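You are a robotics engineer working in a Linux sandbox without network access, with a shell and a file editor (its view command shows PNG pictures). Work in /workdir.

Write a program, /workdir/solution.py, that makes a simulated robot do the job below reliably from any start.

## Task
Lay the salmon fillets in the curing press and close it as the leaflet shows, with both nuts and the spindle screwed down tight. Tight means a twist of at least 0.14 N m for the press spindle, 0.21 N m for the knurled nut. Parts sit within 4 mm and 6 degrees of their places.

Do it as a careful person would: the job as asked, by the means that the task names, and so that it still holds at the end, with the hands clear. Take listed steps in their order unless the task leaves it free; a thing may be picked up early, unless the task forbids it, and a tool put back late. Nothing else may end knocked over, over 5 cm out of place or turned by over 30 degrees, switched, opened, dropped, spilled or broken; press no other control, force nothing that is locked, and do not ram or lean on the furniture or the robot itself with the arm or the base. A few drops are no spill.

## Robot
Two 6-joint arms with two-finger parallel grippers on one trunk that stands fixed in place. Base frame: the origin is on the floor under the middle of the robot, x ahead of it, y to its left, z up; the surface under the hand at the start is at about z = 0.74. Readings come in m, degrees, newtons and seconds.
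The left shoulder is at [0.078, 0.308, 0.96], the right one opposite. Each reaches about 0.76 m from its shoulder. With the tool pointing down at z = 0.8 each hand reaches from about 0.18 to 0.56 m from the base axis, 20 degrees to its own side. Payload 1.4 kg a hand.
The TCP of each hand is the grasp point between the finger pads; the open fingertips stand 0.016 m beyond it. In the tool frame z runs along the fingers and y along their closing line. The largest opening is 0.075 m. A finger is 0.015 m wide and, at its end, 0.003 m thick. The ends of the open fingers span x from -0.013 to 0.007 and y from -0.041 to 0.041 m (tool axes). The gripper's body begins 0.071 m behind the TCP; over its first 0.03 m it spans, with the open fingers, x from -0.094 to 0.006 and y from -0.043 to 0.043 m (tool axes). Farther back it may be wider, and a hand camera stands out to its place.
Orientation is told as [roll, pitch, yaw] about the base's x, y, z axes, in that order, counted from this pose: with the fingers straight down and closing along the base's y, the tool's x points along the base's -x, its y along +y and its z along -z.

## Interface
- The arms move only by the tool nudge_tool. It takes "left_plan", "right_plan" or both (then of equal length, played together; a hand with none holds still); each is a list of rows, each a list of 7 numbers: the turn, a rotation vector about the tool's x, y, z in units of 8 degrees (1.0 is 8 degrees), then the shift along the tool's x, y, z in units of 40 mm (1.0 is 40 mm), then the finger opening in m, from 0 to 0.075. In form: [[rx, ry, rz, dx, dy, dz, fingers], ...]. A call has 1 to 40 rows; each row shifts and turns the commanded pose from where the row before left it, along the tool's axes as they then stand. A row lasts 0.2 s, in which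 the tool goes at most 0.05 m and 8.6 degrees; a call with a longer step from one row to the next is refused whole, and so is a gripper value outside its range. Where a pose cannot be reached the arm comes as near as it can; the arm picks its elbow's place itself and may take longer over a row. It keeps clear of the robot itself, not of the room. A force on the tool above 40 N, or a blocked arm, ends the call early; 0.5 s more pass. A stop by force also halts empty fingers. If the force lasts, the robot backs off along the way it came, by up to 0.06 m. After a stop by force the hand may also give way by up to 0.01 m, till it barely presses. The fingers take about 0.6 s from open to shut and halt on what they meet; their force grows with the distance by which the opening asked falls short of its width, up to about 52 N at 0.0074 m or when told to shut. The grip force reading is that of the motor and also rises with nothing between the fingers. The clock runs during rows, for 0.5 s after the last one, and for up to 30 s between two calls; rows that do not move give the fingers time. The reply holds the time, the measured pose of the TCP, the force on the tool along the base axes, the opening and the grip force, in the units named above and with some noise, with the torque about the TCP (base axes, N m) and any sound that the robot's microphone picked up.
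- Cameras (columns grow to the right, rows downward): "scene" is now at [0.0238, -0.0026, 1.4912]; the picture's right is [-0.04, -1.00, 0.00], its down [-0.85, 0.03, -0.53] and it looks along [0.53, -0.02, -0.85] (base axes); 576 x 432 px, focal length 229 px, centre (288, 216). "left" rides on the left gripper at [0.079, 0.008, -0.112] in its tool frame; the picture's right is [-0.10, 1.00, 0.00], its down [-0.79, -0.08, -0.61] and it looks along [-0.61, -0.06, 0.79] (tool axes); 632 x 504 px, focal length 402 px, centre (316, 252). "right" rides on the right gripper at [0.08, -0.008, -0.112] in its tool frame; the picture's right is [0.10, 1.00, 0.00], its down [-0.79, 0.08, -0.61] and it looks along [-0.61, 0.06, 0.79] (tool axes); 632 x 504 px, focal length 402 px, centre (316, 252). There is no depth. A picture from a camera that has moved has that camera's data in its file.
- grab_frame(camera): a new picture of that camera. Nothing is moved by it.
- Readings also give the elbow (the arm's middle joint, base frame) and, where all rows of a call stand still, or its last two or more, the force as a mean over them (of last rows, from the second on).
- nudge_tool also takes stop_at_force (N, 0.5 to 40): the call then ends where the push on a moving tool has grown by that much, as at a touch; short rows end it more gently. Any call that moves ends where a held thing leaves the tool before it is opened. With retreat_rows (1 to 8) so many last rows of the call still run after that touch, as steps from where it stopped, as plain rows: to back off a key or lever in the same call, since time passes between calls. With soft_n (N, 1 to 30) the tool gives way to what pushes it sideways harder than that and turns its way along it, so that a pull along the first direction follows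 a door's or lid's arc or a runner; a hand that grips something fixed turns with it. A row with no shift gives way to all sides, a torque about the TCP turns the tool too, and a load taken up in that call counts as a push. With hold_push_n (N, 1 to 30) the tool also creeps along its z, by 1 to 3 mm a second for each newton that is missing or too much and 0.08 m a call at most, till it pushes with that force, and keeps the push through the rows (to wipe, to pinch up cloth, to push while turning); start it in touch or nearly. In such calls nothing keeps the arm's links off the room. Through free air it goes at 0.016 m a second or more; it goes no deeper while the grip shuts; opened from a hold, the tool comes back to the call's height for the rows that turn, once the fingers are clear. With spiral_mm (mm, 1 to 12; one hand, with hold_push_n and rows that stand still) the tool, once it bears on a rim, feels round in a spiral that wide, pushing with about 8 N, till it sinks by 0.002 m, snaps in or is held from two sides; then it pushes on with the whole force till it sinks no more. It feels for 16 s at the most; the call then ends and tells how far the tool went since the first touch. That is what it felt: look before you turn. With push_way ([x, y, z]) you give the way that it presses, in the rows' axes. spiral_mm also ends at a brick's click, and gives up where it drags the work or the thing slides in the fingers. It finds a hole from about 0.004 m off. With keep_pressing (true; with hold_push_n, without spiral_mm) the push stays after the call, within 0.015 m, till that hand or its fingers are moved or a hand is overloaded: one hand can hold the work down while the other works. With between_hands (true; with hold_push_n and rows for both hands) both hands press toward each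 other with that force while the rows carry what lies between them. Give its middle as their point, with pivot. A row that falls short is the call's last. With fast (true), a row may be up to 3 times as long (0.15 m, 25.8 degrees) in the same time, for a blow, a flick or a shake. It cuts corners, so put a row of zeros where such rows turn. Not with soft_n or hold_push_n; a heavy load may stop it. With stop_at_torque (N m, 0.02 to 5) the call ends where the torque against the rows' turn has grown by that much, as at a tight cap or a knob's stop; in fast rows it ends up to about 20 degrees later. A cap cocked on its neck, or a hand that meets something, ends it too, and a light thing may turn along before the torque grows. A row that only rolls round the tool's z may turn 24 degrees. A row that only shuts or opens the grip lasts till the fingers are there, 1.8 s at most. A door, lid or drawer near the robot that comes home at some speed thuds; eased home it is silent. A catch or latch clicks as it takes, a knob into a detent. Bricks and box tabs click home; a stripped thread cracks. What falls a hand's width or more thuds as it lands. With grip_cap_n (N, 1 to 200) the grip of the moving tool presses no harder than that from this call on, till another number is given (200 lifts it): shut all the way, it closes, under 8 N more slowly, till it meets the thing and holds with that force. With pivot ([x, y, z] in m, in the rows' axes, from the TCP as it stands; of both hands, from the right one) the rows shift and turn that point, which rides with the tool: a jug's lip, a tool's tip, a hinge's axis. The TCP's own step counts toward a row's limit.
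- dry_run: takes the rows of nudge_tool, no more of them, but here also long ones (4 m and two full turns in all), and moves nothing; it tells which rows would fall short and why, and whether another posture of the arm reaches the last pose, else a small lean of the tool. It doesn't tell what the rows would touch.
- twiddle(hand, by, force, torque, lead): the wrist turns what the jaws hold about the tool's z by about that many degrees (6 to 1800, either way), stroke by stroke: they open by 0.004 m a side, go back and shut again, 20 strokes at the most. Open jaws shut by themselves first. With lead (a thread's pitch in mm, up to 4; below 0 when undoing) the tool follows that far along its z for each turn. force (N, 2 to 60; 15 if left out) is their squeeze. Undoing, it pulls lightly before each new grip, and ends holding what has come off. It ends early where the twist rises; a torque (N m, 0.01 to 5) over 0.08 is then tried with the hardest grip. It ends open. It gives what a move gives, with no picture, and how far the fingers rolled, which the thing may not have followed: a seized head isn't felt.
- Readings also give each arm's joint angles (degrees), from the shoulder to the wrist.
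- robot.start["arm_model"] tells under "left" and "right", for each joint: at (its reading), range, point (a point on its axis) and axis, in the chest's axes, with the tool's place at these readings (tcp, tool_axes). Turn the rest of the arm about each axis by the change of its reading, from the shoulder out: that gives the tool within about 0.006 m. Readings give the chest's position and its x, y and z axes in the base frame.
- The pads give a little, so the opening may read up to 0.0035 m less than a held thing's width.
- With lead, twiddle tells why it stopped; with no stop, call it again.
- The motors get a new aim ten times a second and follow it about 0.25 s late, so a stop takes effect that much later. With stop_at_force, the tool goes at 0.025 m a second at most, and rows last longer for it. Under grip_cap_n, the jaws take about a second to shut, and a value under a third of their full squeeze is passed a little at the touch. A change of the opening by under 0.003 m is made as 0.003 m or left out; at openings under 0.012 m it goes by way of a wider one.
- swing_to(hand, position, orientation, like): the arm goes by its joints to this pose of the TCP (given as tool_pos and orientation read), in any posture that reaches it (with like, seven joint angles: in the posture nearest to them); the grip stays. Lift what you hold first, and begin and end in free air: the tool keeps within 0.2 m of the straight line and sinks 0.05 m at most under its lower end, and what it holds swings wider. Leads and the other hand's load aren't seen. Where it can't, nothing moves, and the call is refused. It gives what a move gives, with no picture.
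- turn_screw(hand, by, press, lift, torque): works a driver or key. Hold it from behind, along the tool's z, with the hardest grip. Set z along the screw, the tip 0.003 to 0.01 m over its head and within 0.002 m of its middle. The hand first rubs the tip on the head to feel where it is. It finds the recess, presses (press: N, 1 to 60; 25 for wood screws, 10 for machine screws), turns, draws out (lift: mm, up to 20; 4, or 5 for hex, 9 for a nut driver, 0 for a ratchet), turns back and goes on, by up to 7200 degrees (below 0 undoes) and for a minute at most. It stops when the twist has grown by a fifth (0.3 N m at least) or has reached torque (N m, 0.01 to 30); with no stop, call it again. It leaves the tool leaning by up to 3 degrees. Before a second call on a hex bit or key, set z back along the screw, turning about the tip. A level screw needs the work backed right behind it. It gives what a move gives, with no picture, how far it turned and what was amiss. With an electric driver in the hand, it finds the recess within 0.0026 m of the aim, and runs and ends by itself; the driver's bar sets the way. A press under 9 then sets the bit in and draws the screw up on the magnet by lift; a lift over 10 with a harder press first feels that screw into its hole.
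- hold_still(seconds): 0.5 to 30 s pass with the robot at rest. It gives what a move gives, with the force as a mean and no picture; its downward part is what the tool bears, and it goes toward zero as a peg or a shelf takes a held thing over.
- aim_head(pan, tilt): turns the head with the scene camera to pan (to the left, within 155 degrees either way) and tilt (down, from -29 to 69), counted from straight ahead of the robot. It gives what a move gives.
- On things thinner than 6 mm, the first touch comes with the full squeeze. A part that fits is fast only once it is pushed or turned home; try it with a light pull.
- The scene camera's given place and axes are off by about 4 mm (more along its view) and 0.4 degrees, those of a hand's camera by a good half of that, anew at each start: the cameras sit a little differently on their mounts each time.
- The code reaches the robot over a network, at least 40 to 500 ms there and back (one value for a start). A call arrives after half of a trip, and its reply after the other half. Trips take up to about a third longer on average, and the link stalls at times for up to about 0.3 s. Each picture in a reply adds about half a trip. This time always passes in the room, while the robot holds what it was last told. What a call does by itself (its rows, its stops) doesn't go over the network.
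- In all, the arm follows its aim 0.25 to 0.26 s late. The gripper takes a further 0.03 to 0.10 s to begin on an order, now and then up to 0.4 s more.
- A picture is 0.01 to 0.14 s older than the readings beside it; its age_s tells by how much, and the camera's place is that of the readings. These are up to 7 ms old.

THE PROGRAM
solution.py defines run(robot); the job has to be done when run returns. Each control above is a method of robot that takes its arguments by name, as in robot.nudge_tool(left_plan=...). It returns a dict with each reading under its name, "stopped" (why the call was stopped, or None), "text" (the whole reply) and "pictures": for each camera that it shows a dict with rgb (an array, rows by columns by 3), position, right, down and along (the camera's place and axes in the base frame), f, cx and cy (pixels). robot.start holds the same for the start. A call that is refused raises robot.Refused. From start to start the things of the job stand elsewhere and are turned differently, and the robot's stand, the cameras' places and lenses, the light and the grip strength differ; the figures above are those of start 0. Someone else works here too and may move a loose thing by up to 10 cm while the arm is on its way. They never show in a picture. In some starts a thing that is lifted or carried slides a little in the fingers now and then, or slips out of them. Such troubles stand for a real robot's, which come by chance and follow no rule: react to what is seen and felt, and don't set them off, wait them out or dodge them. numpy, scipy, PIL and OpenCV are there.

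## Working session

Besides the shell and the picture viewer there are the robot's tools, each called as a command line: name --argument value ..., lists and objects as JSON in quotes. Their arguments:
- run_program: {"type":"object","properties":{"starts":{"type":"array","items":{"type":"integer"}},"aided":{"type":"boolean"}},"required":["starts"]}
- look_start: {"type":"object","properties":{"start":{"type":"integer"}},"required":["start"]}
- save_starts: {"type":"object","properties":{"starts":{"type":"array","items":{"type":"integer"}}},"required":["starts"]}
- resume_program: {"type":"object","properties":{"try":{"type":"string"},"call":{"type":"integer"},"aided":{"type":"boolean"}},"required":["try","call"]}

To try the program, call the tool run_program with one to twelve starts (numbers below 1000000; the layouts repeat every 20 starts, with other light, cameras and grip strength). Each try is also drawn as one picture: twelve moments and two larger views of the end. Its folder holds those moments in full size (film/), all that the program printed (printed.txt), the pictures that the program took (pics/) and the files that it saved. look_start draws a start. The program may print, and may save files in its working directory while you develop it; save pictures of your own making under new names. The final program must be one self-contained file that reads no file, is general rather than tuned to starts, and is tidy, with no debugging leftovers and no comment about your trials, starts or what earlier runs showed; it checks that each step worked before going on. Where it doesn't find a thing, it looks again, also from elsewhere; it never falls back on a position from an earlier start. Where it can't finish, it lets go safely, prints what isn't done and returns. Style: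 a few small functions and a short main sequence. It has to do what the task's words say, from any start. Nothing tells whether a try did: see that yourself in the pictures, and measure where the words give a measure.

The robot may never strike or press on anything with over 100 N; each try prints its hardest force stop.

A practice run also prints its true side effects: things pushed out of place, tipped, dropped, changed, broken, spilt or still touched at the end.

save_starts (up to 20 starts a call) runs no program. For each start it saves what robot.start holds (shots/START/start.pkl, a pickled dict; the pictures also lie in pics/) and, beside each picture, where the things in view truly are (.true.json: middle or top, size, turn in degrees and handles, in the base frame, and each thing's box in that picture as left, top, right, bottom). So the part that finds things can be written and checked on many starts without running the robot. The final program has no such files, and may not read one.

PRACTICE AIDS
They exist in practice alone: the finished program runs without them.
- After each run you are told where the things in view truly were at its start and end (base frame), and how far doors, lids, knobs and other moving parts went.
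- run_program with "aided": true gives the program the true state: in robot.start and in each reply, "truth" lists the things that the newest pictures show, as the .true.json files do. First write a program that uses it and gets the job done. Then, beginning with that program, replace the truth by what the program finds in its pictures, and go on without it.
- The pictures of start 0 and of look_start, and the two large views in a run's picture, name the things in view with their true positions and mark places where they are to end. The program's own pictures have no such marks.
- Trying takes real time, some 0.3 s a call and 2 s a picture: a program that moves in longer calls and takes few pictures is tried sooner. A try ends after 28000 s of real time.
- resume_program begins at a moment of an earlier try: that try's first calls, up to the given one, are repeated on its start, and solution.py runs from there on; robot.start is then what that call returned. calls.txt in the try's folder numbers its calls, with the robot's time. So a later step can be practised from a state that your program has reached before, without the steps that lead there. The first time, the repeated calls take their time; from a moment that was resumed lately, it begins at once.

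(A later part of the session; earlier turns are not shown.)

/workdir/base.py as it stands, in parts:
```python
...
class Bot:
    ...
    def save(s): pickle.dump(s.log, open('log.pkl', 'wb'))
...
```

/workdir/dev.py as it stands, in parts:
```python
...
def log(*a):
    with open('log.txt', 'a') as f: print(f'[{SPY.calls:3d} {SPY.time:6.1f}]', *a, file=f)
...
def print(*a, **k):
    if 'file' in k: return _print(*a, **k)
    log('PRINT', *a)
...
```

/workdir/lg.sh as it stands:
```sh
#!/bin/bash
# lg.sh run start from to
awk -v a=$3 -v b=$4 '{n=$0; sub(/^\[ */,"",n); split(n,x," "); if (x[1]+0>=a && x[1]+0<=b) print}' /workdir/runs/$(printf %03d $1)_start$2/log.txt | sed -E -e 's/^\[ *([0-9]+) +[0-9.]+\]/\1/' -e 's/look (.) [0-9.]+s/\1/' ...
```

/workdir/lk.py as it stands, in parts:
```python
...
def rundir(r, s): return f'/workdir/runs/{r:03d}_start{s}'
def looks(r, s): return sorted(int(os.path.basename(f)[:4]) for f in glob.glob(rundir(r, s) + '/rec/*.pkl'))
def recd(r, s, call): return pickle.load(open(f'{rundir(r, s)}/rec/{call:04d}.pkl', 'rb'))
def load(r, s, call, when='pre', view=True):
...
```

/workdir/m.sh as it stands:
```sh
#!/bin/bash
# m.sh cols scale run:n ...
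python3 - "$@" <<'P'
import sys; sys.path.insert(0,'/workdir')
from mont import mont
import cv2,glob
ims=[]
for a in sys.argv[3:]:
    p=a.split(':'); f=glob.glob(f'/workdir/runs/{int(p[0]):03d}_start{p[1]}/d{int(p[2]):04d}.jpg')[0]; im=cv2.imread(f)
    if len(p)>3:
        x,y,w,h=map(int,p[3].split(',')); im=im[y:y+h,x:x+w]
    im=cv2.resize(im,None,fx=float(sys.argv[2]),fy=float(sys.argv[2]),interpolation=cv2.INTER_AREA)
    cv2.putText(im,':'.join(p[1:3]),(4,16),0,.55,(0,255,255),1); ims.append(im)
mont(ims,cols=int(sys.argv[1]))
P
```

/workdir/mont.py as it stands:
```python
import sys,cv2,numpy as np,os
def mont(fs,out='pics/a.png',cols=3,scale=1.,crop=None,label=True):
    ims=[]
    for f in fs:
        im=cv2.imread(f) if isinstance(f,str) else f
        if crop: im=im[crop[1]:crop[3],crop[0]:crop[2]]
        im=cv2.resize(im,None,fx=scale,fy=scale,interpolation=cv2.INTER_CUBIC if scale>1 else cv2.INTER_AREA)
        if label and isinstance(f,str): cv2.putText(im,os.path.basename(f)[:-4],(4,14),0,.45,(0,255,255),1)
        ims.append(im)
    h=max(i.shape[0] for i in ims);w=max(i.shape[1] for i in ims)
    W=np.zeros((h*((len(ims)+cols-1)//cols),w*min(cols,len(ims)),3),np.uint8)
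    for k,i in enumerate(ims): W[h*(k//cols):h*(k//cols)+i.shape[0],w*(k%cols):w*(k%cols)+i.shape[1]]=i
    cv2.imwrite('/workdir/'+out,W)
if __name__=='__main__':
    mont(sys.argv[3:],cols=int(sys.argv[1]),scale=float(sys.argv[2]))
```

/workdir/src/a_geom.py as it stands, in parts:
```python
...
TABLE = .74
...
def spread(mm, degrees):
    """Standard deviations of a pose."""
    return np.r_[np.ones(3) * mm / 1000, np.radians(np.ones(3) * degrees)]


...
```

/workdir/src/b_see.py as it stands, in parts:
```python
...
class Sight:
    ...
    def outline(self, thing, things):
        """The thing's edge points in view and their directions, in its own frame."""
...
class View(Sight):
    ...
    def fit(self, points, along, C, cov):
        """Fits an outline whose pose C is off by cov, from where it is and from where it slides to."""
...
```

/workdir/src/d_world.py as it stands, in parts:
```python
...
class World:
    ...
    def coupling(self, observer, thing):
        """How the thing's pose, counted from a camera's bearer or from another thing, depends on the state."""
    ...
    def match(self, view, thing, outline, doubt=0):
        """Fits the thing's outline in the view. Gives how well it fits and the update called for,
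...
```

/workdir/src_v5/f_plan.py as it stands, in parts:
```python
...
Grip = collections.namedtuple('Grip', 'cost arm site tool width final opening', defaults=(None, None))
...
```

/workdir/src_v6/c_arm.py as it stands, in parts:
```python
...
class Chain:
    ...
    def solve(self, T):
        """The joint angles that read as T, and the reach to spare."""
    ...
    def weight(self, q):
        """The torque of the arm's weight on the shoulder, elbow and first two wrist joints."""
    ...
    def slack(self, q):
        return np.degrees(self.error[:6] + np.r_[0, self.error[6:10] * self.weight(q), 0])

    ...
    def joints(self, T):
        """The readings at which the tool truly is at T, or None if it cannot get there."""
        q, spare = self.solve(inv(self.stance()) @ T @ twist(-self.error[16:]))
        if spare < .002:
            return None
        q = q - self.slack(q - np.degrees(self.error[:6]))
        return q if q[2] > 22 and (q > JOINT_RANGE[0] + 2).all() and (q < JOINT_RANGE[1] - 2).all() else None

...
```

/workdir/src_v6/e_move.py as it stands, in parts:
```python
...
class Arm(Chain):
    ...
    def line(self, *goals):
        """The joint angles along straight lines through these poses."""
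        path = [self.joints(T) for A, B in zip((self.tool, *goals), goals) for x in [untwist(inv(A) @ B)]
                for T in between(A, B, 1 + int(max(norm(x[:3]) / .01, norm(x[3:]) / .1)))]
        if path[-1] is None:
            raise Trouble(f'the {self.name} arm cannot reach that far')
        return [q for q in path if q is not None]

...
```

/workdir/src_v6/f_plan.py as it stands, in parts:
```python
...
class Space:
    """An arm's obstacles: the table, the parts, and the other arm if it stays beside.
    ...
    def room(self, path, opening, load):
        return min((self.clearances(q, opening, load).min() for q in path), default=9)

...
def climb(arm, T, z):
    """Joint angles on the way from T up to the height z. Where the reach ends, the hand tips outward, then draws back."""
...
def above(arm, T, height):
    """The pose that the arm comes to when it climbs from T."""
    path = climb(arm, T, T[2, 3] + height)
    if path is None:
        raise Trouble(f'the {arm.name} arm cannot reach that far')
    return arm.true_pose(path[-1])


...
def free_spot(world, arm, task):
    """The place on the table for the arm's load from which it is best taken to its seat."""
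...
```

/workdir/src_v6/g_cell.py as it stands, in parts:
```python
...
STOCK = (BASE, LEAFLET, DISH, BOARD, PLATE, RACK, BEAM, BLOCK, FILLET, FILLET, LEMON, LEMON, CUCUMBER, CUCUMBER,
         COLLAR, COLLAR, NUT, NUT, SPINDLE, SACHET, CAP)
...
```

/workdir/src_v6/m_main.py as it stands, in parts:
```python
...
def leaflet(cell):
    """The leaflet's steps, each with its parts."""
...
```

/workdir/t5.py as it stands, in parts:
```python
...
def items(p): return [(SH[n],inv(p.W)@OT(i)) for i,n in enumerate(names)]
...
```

```bash
cd /workdir && for s in 0 1 2 3 5; do grep -a -E "look.*collar.*inhand" runs/024_start$s/log.txt | sed -E 's/^\[ *([0-9]+) .*look (.) .*collar (\S+) err\[(.*)\] tilt (\S+) inhand.*/\1\2 \3 \4 \5/; s/\. / /g; s/ +/ /g' | awk -v s=$s '{e=sqrt($3^2+$4^2+$5^2); if (e>4) printf "%s:%s %s e%.0f %s | ", s,$1,$2,e,$6}'; done; echo; ./lg.sh 24 2 560 660 | cut -c1-140 | head -70
```

```text
2:644l 0.86 e5 12/0 | 2:647l 0.76 e5 11/12 | 2:649l 0.78 e5 11/12 | 2:652l 0.81 e8 10/12 | 2:655l 0.72 e13 11/1 | 2:656r 0.83 e16 12/1 | 2:658l 0.57 e9 2/5 | 2:659r 0.46 e9 2/5 | 2:663l 0.54 e10 1/5 | 2:664r 0.57 e10 2/5 | 2:666l 0.51 e11 1/6 | 2:667r 0.67 e11 1/6 | 2:670l 0.52 e11 0/7 | 2:671r 0.50 e11 0/7 | 2:673l 0.49 e10 0/7 | 2:674r 0.69 e11 0/7 | 2:677l 0.56 e11 1/7 | 2:678r 0.61 e11 1/7 | 2:680l 0.55 e11 0/7 | 2:681r 0.50 e11 0/7 | 2:685l 0.56 e11 0/7 | 2:686r 0.46 e11 0/7 | 2:688l 0.53 e11 0/7 | 2:689r 0.61 e11 0/7 | 2:692l 0.51 e10 0/7 | 2:693r 0.64 e10 0/7 | 2:695l 0.56 e11 1/7 | 2:696r 0.47 e11 1/7 | 2:699l 0.59 e11 0/6 | 2:700r 0.79 e11 0/6 | 2:702l 0.55 e11 0/7 | 2:703r -1.00 e11 0/7 | 2:706l 0.58 e11 0/6 | 2:707r 0.67 e11 0/6 | 2:709l 0.46 e11 1/6 | 2:710r 0.38 e11 1/6 | 2:713l 0.46 e9 0/6 | 2:714r 0.38 e10 0/6 | 3:684l 0.95 e5 3/1 | 5:653l 0.83 e4 2/0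 | 5:655l 0.96 e5 0/2 | 
560 trim [4.1 0.8 3 ]4.5 -> [1.4 0.2 0.2]1.5 2 calls
564 view r beam dist 0.28 az -138 el 22 2s
566 r w75.1 beam 0.74 err[19 21 -0] tilt 1/0 | low: rack0.5 block0.0
566 TAKE beam [582.7 -234.6 739.8] right cost 1.7 tilt 20 swing 0 open 51 at [-25 0 11]
568 r w51.0 beam 0.73 err[18 22 -0] tilt 1/0 | low: rack0.3
570 r w51.0 beam 0.79 err[18 21 -1] tilt 0/0
571 trim [1.5 0.7 0.1]1.6 -> [1.1 -0.8 -0.5]1.5 1 calls
574 r w37.8 beam 0.76 err[17 21 0] tilt 0/0 inhand [-19.5 0 27.8] | low: rack0.4
578 r w37.8 beam 0.75 err[2 26 -1] tilt 0/0 inhand [-19.3 0 27.8] off [-2.8 -0.4 49.1] turn 0.2 lean 0.2
578 view l beam dist 0.34 az 139 el 22 1s
582 r w37.8 beam 0.77 err[2 26 -1] tilt 0/0 inhand [-19.2 0 27.7] off [-2.8 -0.5 49.2] turn 0.2 lean 0.2
583 l w75.1 beam 0.89 err[1 -1 -1] tilt 0/0 inhand [6.8 -1.3 19.1] off [-30.2 -1.5 48.9] turn 0.0 lean 0.2 | low: rack0.5
584 trim [1.1 30.2 2.1]30.3 -> [-1.7 0.9 -3.5]2.7 1 calls
585 r w37.8 beam 0.90 err[-0 1 -0] tilt 1/1 inhand [6.1 -0.1 18.4] off [-0.4 -1 55.4] turn 0.1 lean 0.7
586 l w75.1 beam 0.97 err[-0 0 0] tilt 1/1 inhand [6.5 -0.1 18.1] off [-1.6 -1 56.1] turn 0.1 lean 0.7 | low: rack0.5
588 trim [-0.8 1.7 -5.1]3.6 -> [0.7 1.2 2.1]2.1 2 calls
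590 r w37.8 beam 0.92 err[-1 -2 2] tilt 2/2 inhand [6.4 -0.1 18.2] off [0.2 -1.2 46.5] turn -0.0 lean 2.4
591 l w75.1 beam 0.99 err[-1 -1 1] tilt 2/2 inhand [6.2 -0 18.4] off [1.1 -1.2 45.5] turn 0.0 lean 2.4 | low: dish0.5
594 trim [-1.3 -0.9 0.1]1.7 -> [0.9 0.2 2.2]2.2 3 calls
595 creep [1.1 0.3 -7.4] went [-0.2 -1.3 -10 ] F [7.1 4 -0.9] -> [-2 -0.4 -3.7]
596 r w37.8 beam 0.93 err[-1 -0 1] tilt 4/4 inhand [6.1 -0 18.4] off [-1.2 1.3 34.6] turn -0.0 lean 3.7
597 l w75.1 beam 0.99 err[-1 -0 0] tilt 4/4 inhand [6.1 -0 18.4] off [-0.8 1.2 33.9] turn 0.1 lean 3.8 | low: rack0.5
599 r w37.8 beam 0.93 err[0 -0 0] tilt 1/1 inhand [6.2 -0 18.3] off [-1 1.8 43.1] turn -0.2 lean 1.4
600 l w75.1 beam 0.99 err[-0 -0 0] tilt 1/1 inhand [6.3 -0.1 18.3] off [-1.3 2.1 43.3] turn -0.1 lean 1.2
604 trim [2.2 1 2.2]3.2 -> [-1.8 -0.5 -1.7]2.3 4 calls
605 creep [-1.5 -0.5 -14.2] went [-1.5 -1.1 -16.9] F [2.7 0.5 -0.7] -> [-8.2 -3.7 -3.7]
606 r w37.8 beam 0.93 err[0 -3 -1] tilt 1/1 inhand [6.2 -0.1 18.3] off [-2.4 -0.3 27.4] turn -0.0 lean 1.4 | low: base0.1
607 l w75.1 beam 0.97 err[1 -1 -0] tilt 1/1 inhand [5.8 -0.1 18.3] off [-1.1 -0.5 28.3] turn 0.0 lean 1.2
609 r w37.8 beam 0.90 err[0 1 -0] tilt 1/1 inhand [6 -0.1 18.3] off [0 0.6 19.6] turn -0.0 lean 0.5
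610 l w75.1 beam 0.97 err[0 0 0] tilt 1/1 inhand [6.3 -0.1 18 ] off [-0.9 0.6 19.9] turn 0.1 lean 0.5 | low: rack0.5
612 r w37.8 beam 0.93 err[-1 -0 1] tilt 0/1 inhand [6.3 -0.1 18 ] off [-1.2 1.7 21 ] turn 0.3 lean 0.2
613 l w75.1 beam 0.98 err[-1 0 1] tilt 0/1 inhand [6.1 -0.1 18.2] off [-0.7 1.6 20.6] turn 0.3 lean 0.2 | low: rack0.5
615 r w37.8 beam 0.89 err[1 0 -0] tilt 0/0 inhand [6.1 -0.1 18.1] off [0.3 0.3 -0.2] turn 0.2 lean 0.4
616 l w75.1 beam 0.96 err[1 -0 -0] tilt 0/0 inhand [6.3 -0.1 18.1] off [-0.5 0.3 -0.3] turn 0.2 lean 0.2
620 l w75.1 beam 0.97 err[0 -1 -0] tilt 0/0 off [-0.9 0.5 -0.3] turn -0.1 lean 0.1
623 view r beam dist 0.28 az -118 el 22 3s
625 r w74.8 beam 0.93 err[1 -1 -0] tilt 0/0 off [-0.9 0.3 -0.3] turn -0.0 lean 0.1
625 SEATED beam [-0.9 0.3 -0.3] turn -0.0 lean 0.1
626 SNAP 6 press beam
626 SEATED beam [-0.9 0.3 -0.3] turn -0.0 lean 0.1
627 view l collar dist 0.22 az 166 el 48 2s
629 l w75.1 collar 0.97 err[-10 -5 0] tilt 0/0
629 PRINT collar: the collar has moved
629 view l collar dist 0.22 az 163 el 48 2s
631 l w75.1 collar 0.93 err[-8 -5 0] tilt 0/0
631 TAKE collar [612.6 160.2 739.8] left cost 1.4 tilt 45 swing 0 open 41 at [0 0 5.2]
633 l w41.0 collar 0.91 err[1 -0 0] tilt 0/0
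633 PRINT collar: the collar has moved
633 view l collar dist 0.22 az 169 el 48 2s
635 l w75.1 collar 0.98 err[-7 -2 0] tilt 0/0
635 TAKE collar [614.1 163.9 739.8] left cost 1.1 tilt 45 swing 0 open 50 at [0 0 5.2]
637 l w50.0 collar 0.94 err[0 1 0] tilt 0/0
638 trim [7.1 4.9 -3.2]9.0 -> [-1.1 0.2 -2.5]1.8 1 calls
640 l w50.0 collar 0.66 err[0 1 0] tilt 0/0
641 trim [-2.5 0.1 -1.8]2.7 -> [0.4 1.1 -0.2]1.2 1 calls
644 l w25.9 collar 0.86 err[-5 1 -1] tilt 12/0 inhand [12.7 -0 13.1]
647 l w25.9 collar 0.76 err[-3 4 -0] tilt 11/12 inhand [11.3 0 11.5] off [-0.5 4.2 34 ] turn -0.1 lean 10.6
647 view r collar dist 0.35 az -155 el 30 1s
649 l w25.9 collar 0.78 err[-3 4 -0] tilt 11/12 inhand [11.4 0.1 11.1] off [-0.2 4.5 34.3] turn -0.1 lean 10.7
650 r w74.8 collar 0.71 err[0 -0 -0] tilt 12/12 inhand [8.5 -0.1 15.7] off [-4.4 0.6 34.3] turn -0.0 lean 11.6
651 trim [1 4.3 -3.3]5.6 -> [-1.2 0.6 -2.1]3.1 1 calls
652 l w25.9 collar 0.81 err[-5 6 0] tilt 10/12 inhand [12.3 -0.3 9.5] off [4.5 4.3 32.8] turn 0.2 lean 10.4 | low: base0.5
653 r w74.8 collar 0.73 err[-0 -0 -0] tilt 12/12 inhand [8.3 -0.7 16.1] off [-1.1 -0.5 32.4] turn 0.1 lean 11.7
655 l w25.9 collar 0.72 err[-13 -2 -1] tilt 11/1 inhand [11.9 -0.9 15.1] off [1.7 -0.4 21 ] turn -0.4 lean 11.5 | low: base0.2 spindl0.4
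656 r w74.8 collar 0.83 err[-16 3 -0] tilt 12/1 inhand [15.1 -0.9 9.8] off [6.5 2.9 22.4] turn -0.2 lean 11.9
657 trim [2.4 -6.7 -1.4]7.7 -> [1.2 0.5 0.8]1.4 1 calls
658 l w25.1 collar 0.57 err[-7 6 -2] tilt 2/5 inhand [14.4 -1 9.1] off [0.1 1.7 20.6] turn -0.1 lean 1.7 | low: base0.5 board0.2
659 r w74.8 collar 0.46 err[-7 6 -2] tilt 2/5 inhand [14.4 -1 9 ] off [0.3 1.6 20.6] turn -0.1 lean 1.7 | low: collar0.5
```

```bash
cd /workdir && ./m.sh 2 0.5 24:2:629 24:2:633 && cat > t42.py <<'E'
from lk import *
for c in (620,625,629,631,633,635,637,640):
    cell,arm,v,R=load(24,2,c,'post',False); a=cell.arms[0]
    print(c,arm.name,arm.q.round(0),'w',a.weight(a.q).round(2),'err',np.degrees(a.error[:10]).round(2),(a.error[16:19]*1000).round(1),np.degrees(a.error[19:]).round(2),{STOCK[i].name.split()[-1][:4]:round(s,2) for i,s in R['shares'].items()})
E
python3 t42.py
```

```text
620 left [ 40.  -5. 110.  34.  88.  -3.] w [5.37 6.05 0.98 0.01] err [ 0.3  -0.38 -0.24 -4.72  1.32  2.48  0.05  0.01  0.32  0.76] [-0.7 -1.1 -1. ] [ 0.09  0.07 -0.14] {'beam': np.float32(0.97), 'plat': np.float32(0.87), 'base': np.float32(0.94), 'cap': np.float32(0.87), 'rack': np.float32(0.56), 'boar': np.float32(1.0), 'bloc': np.float32(0.95), 'dish': np.float32(0.57), 'leaf': np.float32(1.0), 'spin': np.float32(0.64)}
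625 right [ 12.   6. 113.  30.  57. -43.] w [ 4.7   4.92 -0.07  0.01] err [ 0.3  -0.38 -0.24 -4.72  1.32  2.48  0.05  0.01  0.32  0.76] [-0.  -0.1 -0.1] [ 0.    0.   -0.01] {'beam': np.float32(0.93), 'plat': np.float32(0.95), 'base': np.float32(0.8), 'dish': np.float32(0.65), 'rack': np.float32(0.88), 'cap': np.float32(0.93), 'leaf': np.float32(0.94), 'coll': np.float32(0.97)}
629 left [12. 65. 42. 60. 88. -4.] w [12.75  5.26  0.2   0.01] err [ 0.28 -0.39 -0.27 -4.73  1.32  2.46  0.05  0.01  0.32  0.7 ] [-0.1  1.2  0.5] [-0.17 -0.02  0.04] {'coll': np.float32(0.97), 'base': np.float32(0.59), 'leaf': np.float32(0.96)}
631 left [ 4. 62. 52. 54. 71. 16.] w [12.43  5.15  0.16  0.31] err [ 0.3  -0.42 -0.25 -4.77  1.36  2.47  0.05  0.02  0.3   0.7 ] [1.1 1.2 1. ] [-0.12  0.1  -0.01] {'coll': np.float32(0.93), 'leaf': np.float32(0.97)}
633 left [12. 49. 91.  1. 87. -3.] w [11.3   5.08  0.96  0.02] err [ 0.3  -0.43 -0.23 -4.75  1.35  2.47  0.05  0.01  0.33  0.7 ] [0.4 0.3 0.5] [-0.02  0.03 -0.06] {'coll': np.float32(0.91), 'leaf': np.float32(0.89), 'base': np.float32(0.92)}
635 left [ 20.  61.  55.  51. 105. -23.] w [12.39  5.17  0.21 -0.28] err [ 0.28 -0.45 -0.29 -4.78  1.37  2.45  0.05  0.02  0.3   0.47] [1.6 1.8 2. ] [-0.34  0.19  0.07] {'coll': np.float32(0.98), 'base': np.float32(0.93), 'leaf': np.float32(0.97)}
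637 left [11. 48. 90.  0. 86. -4.] w [11.35  5.16  1.    0.03] err [ 0.28 -0.46 -0.27 -4.79  1.38  2.45  0.05  0.01  0.33  0.46] [0.7 0.1 0.4] [-0.05  0.05  0.  ] {'coll': np.float32(0.94), 'leaf': np.float32(0.87)}
640 left [11. 55. 87. -3. 87. -4.] w [11.74  4.97  0.99  0.02] err [ 0.27 -0.44 -0.27 -4.81  1.36  2.45  0.05  0.02  0.32  0.46] [ 0.1  0.5 -0. ] [-0.01  0.05 -0.03] {'coll': np.float32(0.66), 'leaf': np.float32(0.83)}
```

View /workdir/pics/a.png

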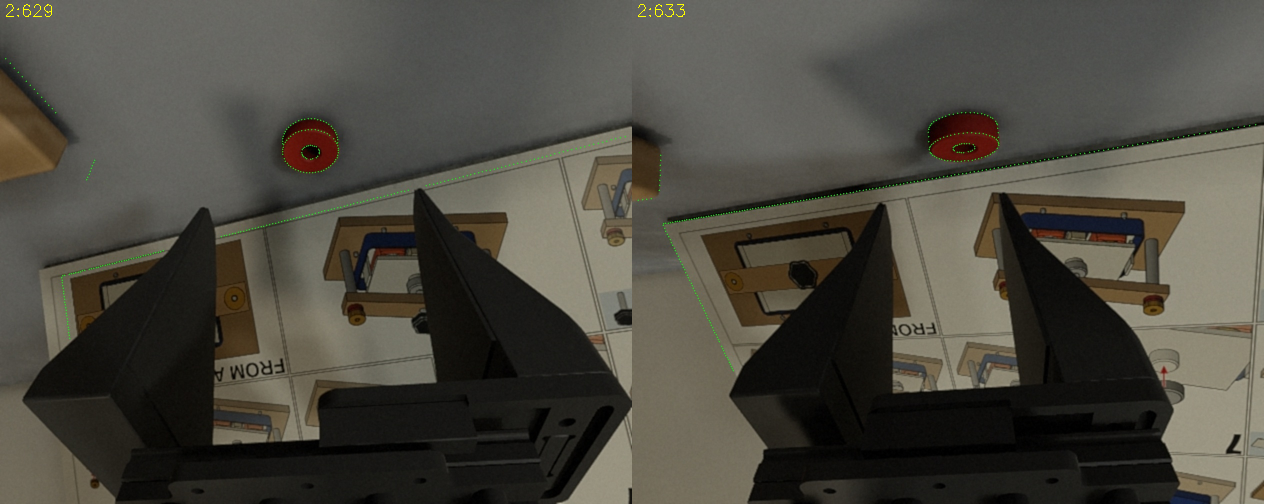

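```bash
cd /workdir && cat > t43.py <<'E'
from lk import *
out=[]
for s in (0,1,2,3,5):
    L=looks(24,s)
    for c in L:
        R=recd(24,s,c)
        if c<40: continue
        cell,arm,_,R=load(24,s,c,'post',False)
        if any(a.load for a in cell.arms) and arm.load: continue
        w=arm.weight(arm.q)
        if w[2]>.6 and abs(w[3])<.4 and c%3: continue
        cell,arm,v,R=load(24,s,c,'post'); W=cell.world; b=cell.base
        o=v.outline(b,W.things)
        if len(o[0])<110: continue
        H=W.coupling(arm,b)[:,arm.at]; sig=np.r_[np.zeros(3),np.radians([1.5,1.5,1.]),np.zeros(10),spread(.7,.15)]
        cov=H@np.diag(sig**2)@H.T+np.diag(spread(.3,.05)**2)
        f=v.fit(*o,inv(arm.camera)@b.pose,cov)
        if f.share<.8: continue
        x=np.diag(sig**2)@H.T@solve(cov,f.error)
        rest=np.linalg.lstsq(np.vstack([H[:,3:6],np.eye(3)*0])[:6]*[[1],[1],[1],[.3],[.3],[.3]],(H[:,16:]@arm.error[16:])*[1,1,1,.3,.3,.3],rcond=None)[0]
        out.append((s,c,arm.side,*arm.q,*w,*(arm.slack(arm.q)[3:]+np.degrees(x[3:6]+rest))))
np.save('t43.npy',out); print(len(out))
E
python3 t43.py && python3 - <<'E'
import numpy as np,cv2
D=np.load('/workdir/t43.npy'); im=np.full((3*230,5*280,3),255,np.uint8)
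for i,s in enumerate((0,1,2,3,5)):
    for side,col in((1,(0,0,220)),(-1,(220,0,0))):
        d=D[(D[:,0]==s)&(D[:,2]==side)]
        for r,(x,y) in enumerate(((d[:,11],d[:,13]),(d[:,12],d[:,14]),(d[:,8]/90,d[:,15]))):
            y=y-np.median(y); x0=(90,140,140)[r]
            cv2.line(im,(i*280+x0,r*230),(i*280+x0,r*230+225),(200,200,200)); cv2.rectangle(im,(i*280,r*230),(i*280+279,r*230+229),(0,0,0))
            for g in(-2,-1,0,1,2): cv2.line(im,(i*280,r*230+115+40*g),(i*280+279,r*230+115+40*g),(225,225,225))
            for a,b in zip(x,y): cv2.circle(im,(int(i*280+x0+a*(150,130,100)[r]),int(r*230+115-b*40)),2,col,-1)
cv2.imwrite('/workdir/pics/a.png',im)
E
```

```text
533
```

View /workdir/pics/a.png

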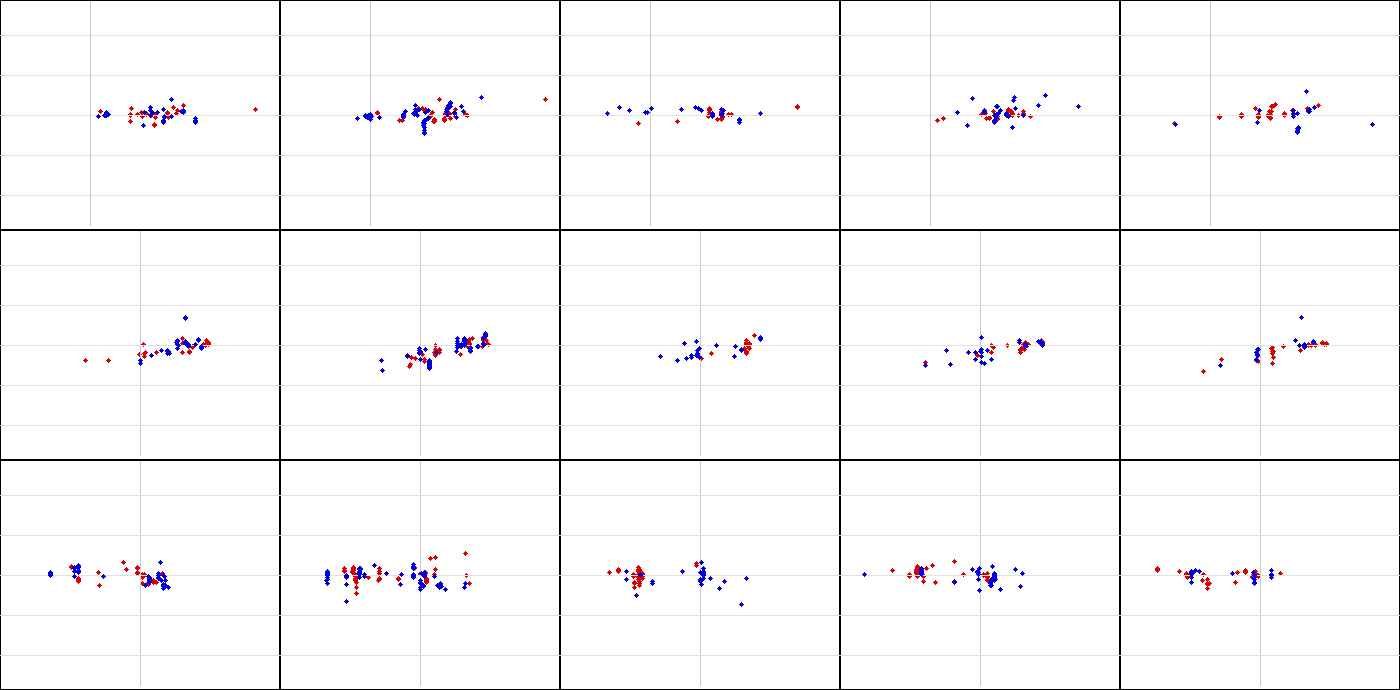

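```bash
cd /workdir && cat > t44.py <<'E'
from lk import *
import re
out=[]
for s in (0,1,2,3,5):
    have=set(looks(24,s))
    for l in open(rundir(24,s)+'/log.txt'):
        m=re.match(r'\[\s*(\d+) .*look (.) \S+ \S+ (\w+) (\S+) err\[(.*?)\] tilt (\d+)/(\d+) \|',l)
        if m and int(m[1]) in have and float(m[4])>.8 and m[3] in('collar','nut','lemon','cucumb','cap','plate','rack'):
            R=recd(24,s,int(m[1])); a=R['post']['arms'][m[2]=='r']; e=np.array(m[5].split(),float)
            out.append((a['q'][1],a['q'][2],norm(e)))
            if norm(e)>4.5: print(s,m[1],m[2],m[3],e,a['q'].round(0))
D=np.array(out)
for lo,hi in((20,45),(45,60),(60,80),(80,100),(100,160)):
    k=(D[:,1]>=lo)&(D[:,1]<hi); print(lo,hi,k.sum(),np.percentile(D[k,2],[50,80,95]).round(1))
E
python3 t44.py; grep -a -A1 -E "^(626|627|628|630) " runs/024_start2/calls_full.txt | grep -o -E "left_(tool_pos|force|wrist_torque|orientation): [^|]*" | tr '\n' ' '
```

```text
2 629 l collar [-10.  -5.   0.] [12. 65. 42. 60. 88. -4.]
2 631 l collar [-8. -5.  0.] [ 4. 62. 52. 54. 71. 16.]
2 635 l collar [-7. -2.  0.] [ 20.  61.  55.  51. 105. -23.]
20 45 13 [2.2 3.3 7. ]
45 60 26 [1.2 2.2 6.2]
60 80 24 [1.4 2.  2. ]
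80 100 31 [1.4 2.2 2.4]
100 160 34 [1.  1.4 1.7]
left_tool_pos: [0.2136, 0.4814, 1.0252]  left_orientation: [-1.4, -4.9, 45.2]  left_force: [-0.6, 0.2, 1.5]  left_wrist_torque: [0.0, 0.02, -0.02]  left_tool_pos: [0.2136, 0.4814, 1.0252]  left_orientation: [-1.4, -4.9, 45.2]  left_force: [-1.3, 1.2, 1.2]  left_wrist_torque: [-0.01, 0.05, -0.03]  left_tool_pos: [0.5716, 0.1892, 0.8152]  left_orientation: [-1.0, -13.5, -15.6]  left_force: [-9.1, 2.7, 0.4]  left_wrist_torque: [-0.01, 0.01, -0.03]  left_tool_pos: [0.5609, 0.1959, 0.8104]  left_orientation: [-21.2, -6.8, 10.7]  left_force: [7.7, -0.7, -0.8]  left_wrist_torque: [0.08, 0.06, -0.04]  
```

```bash
cd /workdir && cat > t45.py <<'E'
from lk import *
cell,arm,v,R=load(24,9,192,'post',False); arm=cell.arms[0]; w=cell.world
arm.grip=Grip(0,arm,np.eye(4),inv(arm.load.place),.032)
task=leaflet(cell)[1][0]
spot=free_spot(w,arm,task); goal=above(arm,spot@inv(arm.load.place),.02)
print(arm.q,arm.other.q,arm.joints(goal))
def show(arm,goal):
    space,end=Space(w,arm,beside=True),arm.joints(goal)
    for z in TABLE+np.array([0,.09,.13,.17,.21,.25,.29,.33]):
        up,down=climb(arm,arm.tool,z),climb(arm,goal,z)
        if up is None or down is None: print(z,up is None,down is None); continue
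        a,b=[arm.q,*up][-1],[end,*down][-1]; legs=up,list(np.linspace(a,b,3+int(abs(b-a).max()/2.5))),[end,*down][-2::-1]
        print(round(z,2),[round(space.room(l,arm.width,arm.load),2) for l in legs],round(space.room([a],arm.width,arm.load),2))
show(arm.other,arm.other.home); arm.other.q=arm.other.joints(arm.other.home); show(arm,goal)
E
python3 t45.py; grep -a -A1 -E "^19[23] " runs/024_start9/calls_full.txt | cut -c1-700
```

```text
[ 30.0806  45.8748  76.8646  59.3059 101.1057 -58.7737] [ 18.2729  13.1412 108.0414  31.701   52.3364 -48.0707] [-0.0572 47.4423 93.4497 72.8616 91.4205  3.0146]
0.74 [9, np.float64(3.68), 9] 3.68
0.83 [9, np.float64(3.68), 9] 3.68
0.87 [9, np.float64(3.68), 9] 3.68
0.91 [9, np.float64(3.68), 9] 3.68
0.95 [np.float64(3.35), np.float64(3.35), 9] 3.35
0.99 [np.float64(3.14), np.float64(3.14), 9] 3.14
1.03 [np.float64(3.14), np.float64(3.52), 9] 3.52
1.07 [np.float64(3.14), np.float64(3.76), np.float64(28.8)] 3.76
0.74 [9, np.float64(-2.52), 9] -0.19
0.83 [9, np.float64(-2.51), np.float64(1.6)] -0.19
0.87 [np.float64(-0.09), np.float64(-2.51), np.float64(1.6)] 0.95
0.91 [np.float64(-0.01), np.float64(-1.22), np.float64(1.6)] 3.19
0.95 [np.float64(0.01), np.float64(-0.16), np.float64(1.6)] 5.46
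0.99 False True
1.03 False True
1.07 False True
192 grab_frame {'camera': 'right'} 
    taken
193 nudge_tool {'right_plan': 22} 
    time: 353.8 | left_tool_pos: [0.4567, 0.1544, 0.8324] | left_orientation: [4.1, 11.9, -89.1] | left_force: [-0.2, -1.3, 25.9] | left_mean force: [-0.04, -0.83, 26.25] | left_wrist_torque: [-0.24, 0.52, 0.0] | left_width: 0.0317 | left_grasp_force: 57.8 | left_joint angles: [30.0, 46.2, 0.0, 76.8, 59.6, 102.3, -59.3] | left_elbow: [0.2419, 0.1949, 1.1432] | right_tool_pos: [0.227, -0.4716, 1.0276] | right_orientation: [0.7, -9.0, -48.1] | right_force: [0.6, 0.6, -1.5] | right_mean force: [0.09, -0.49, -2.26] | right_wrist_torque: [0.0, -0.06, 0.03] | right_width: 0.0749 | right_grasp_force: 0.2 | right_joint angles: [-46.4, -4.9, 0.0, 97.5, 78.3, 89.5, 1.7] | right_elbow: [0.0581, -0.2979
```

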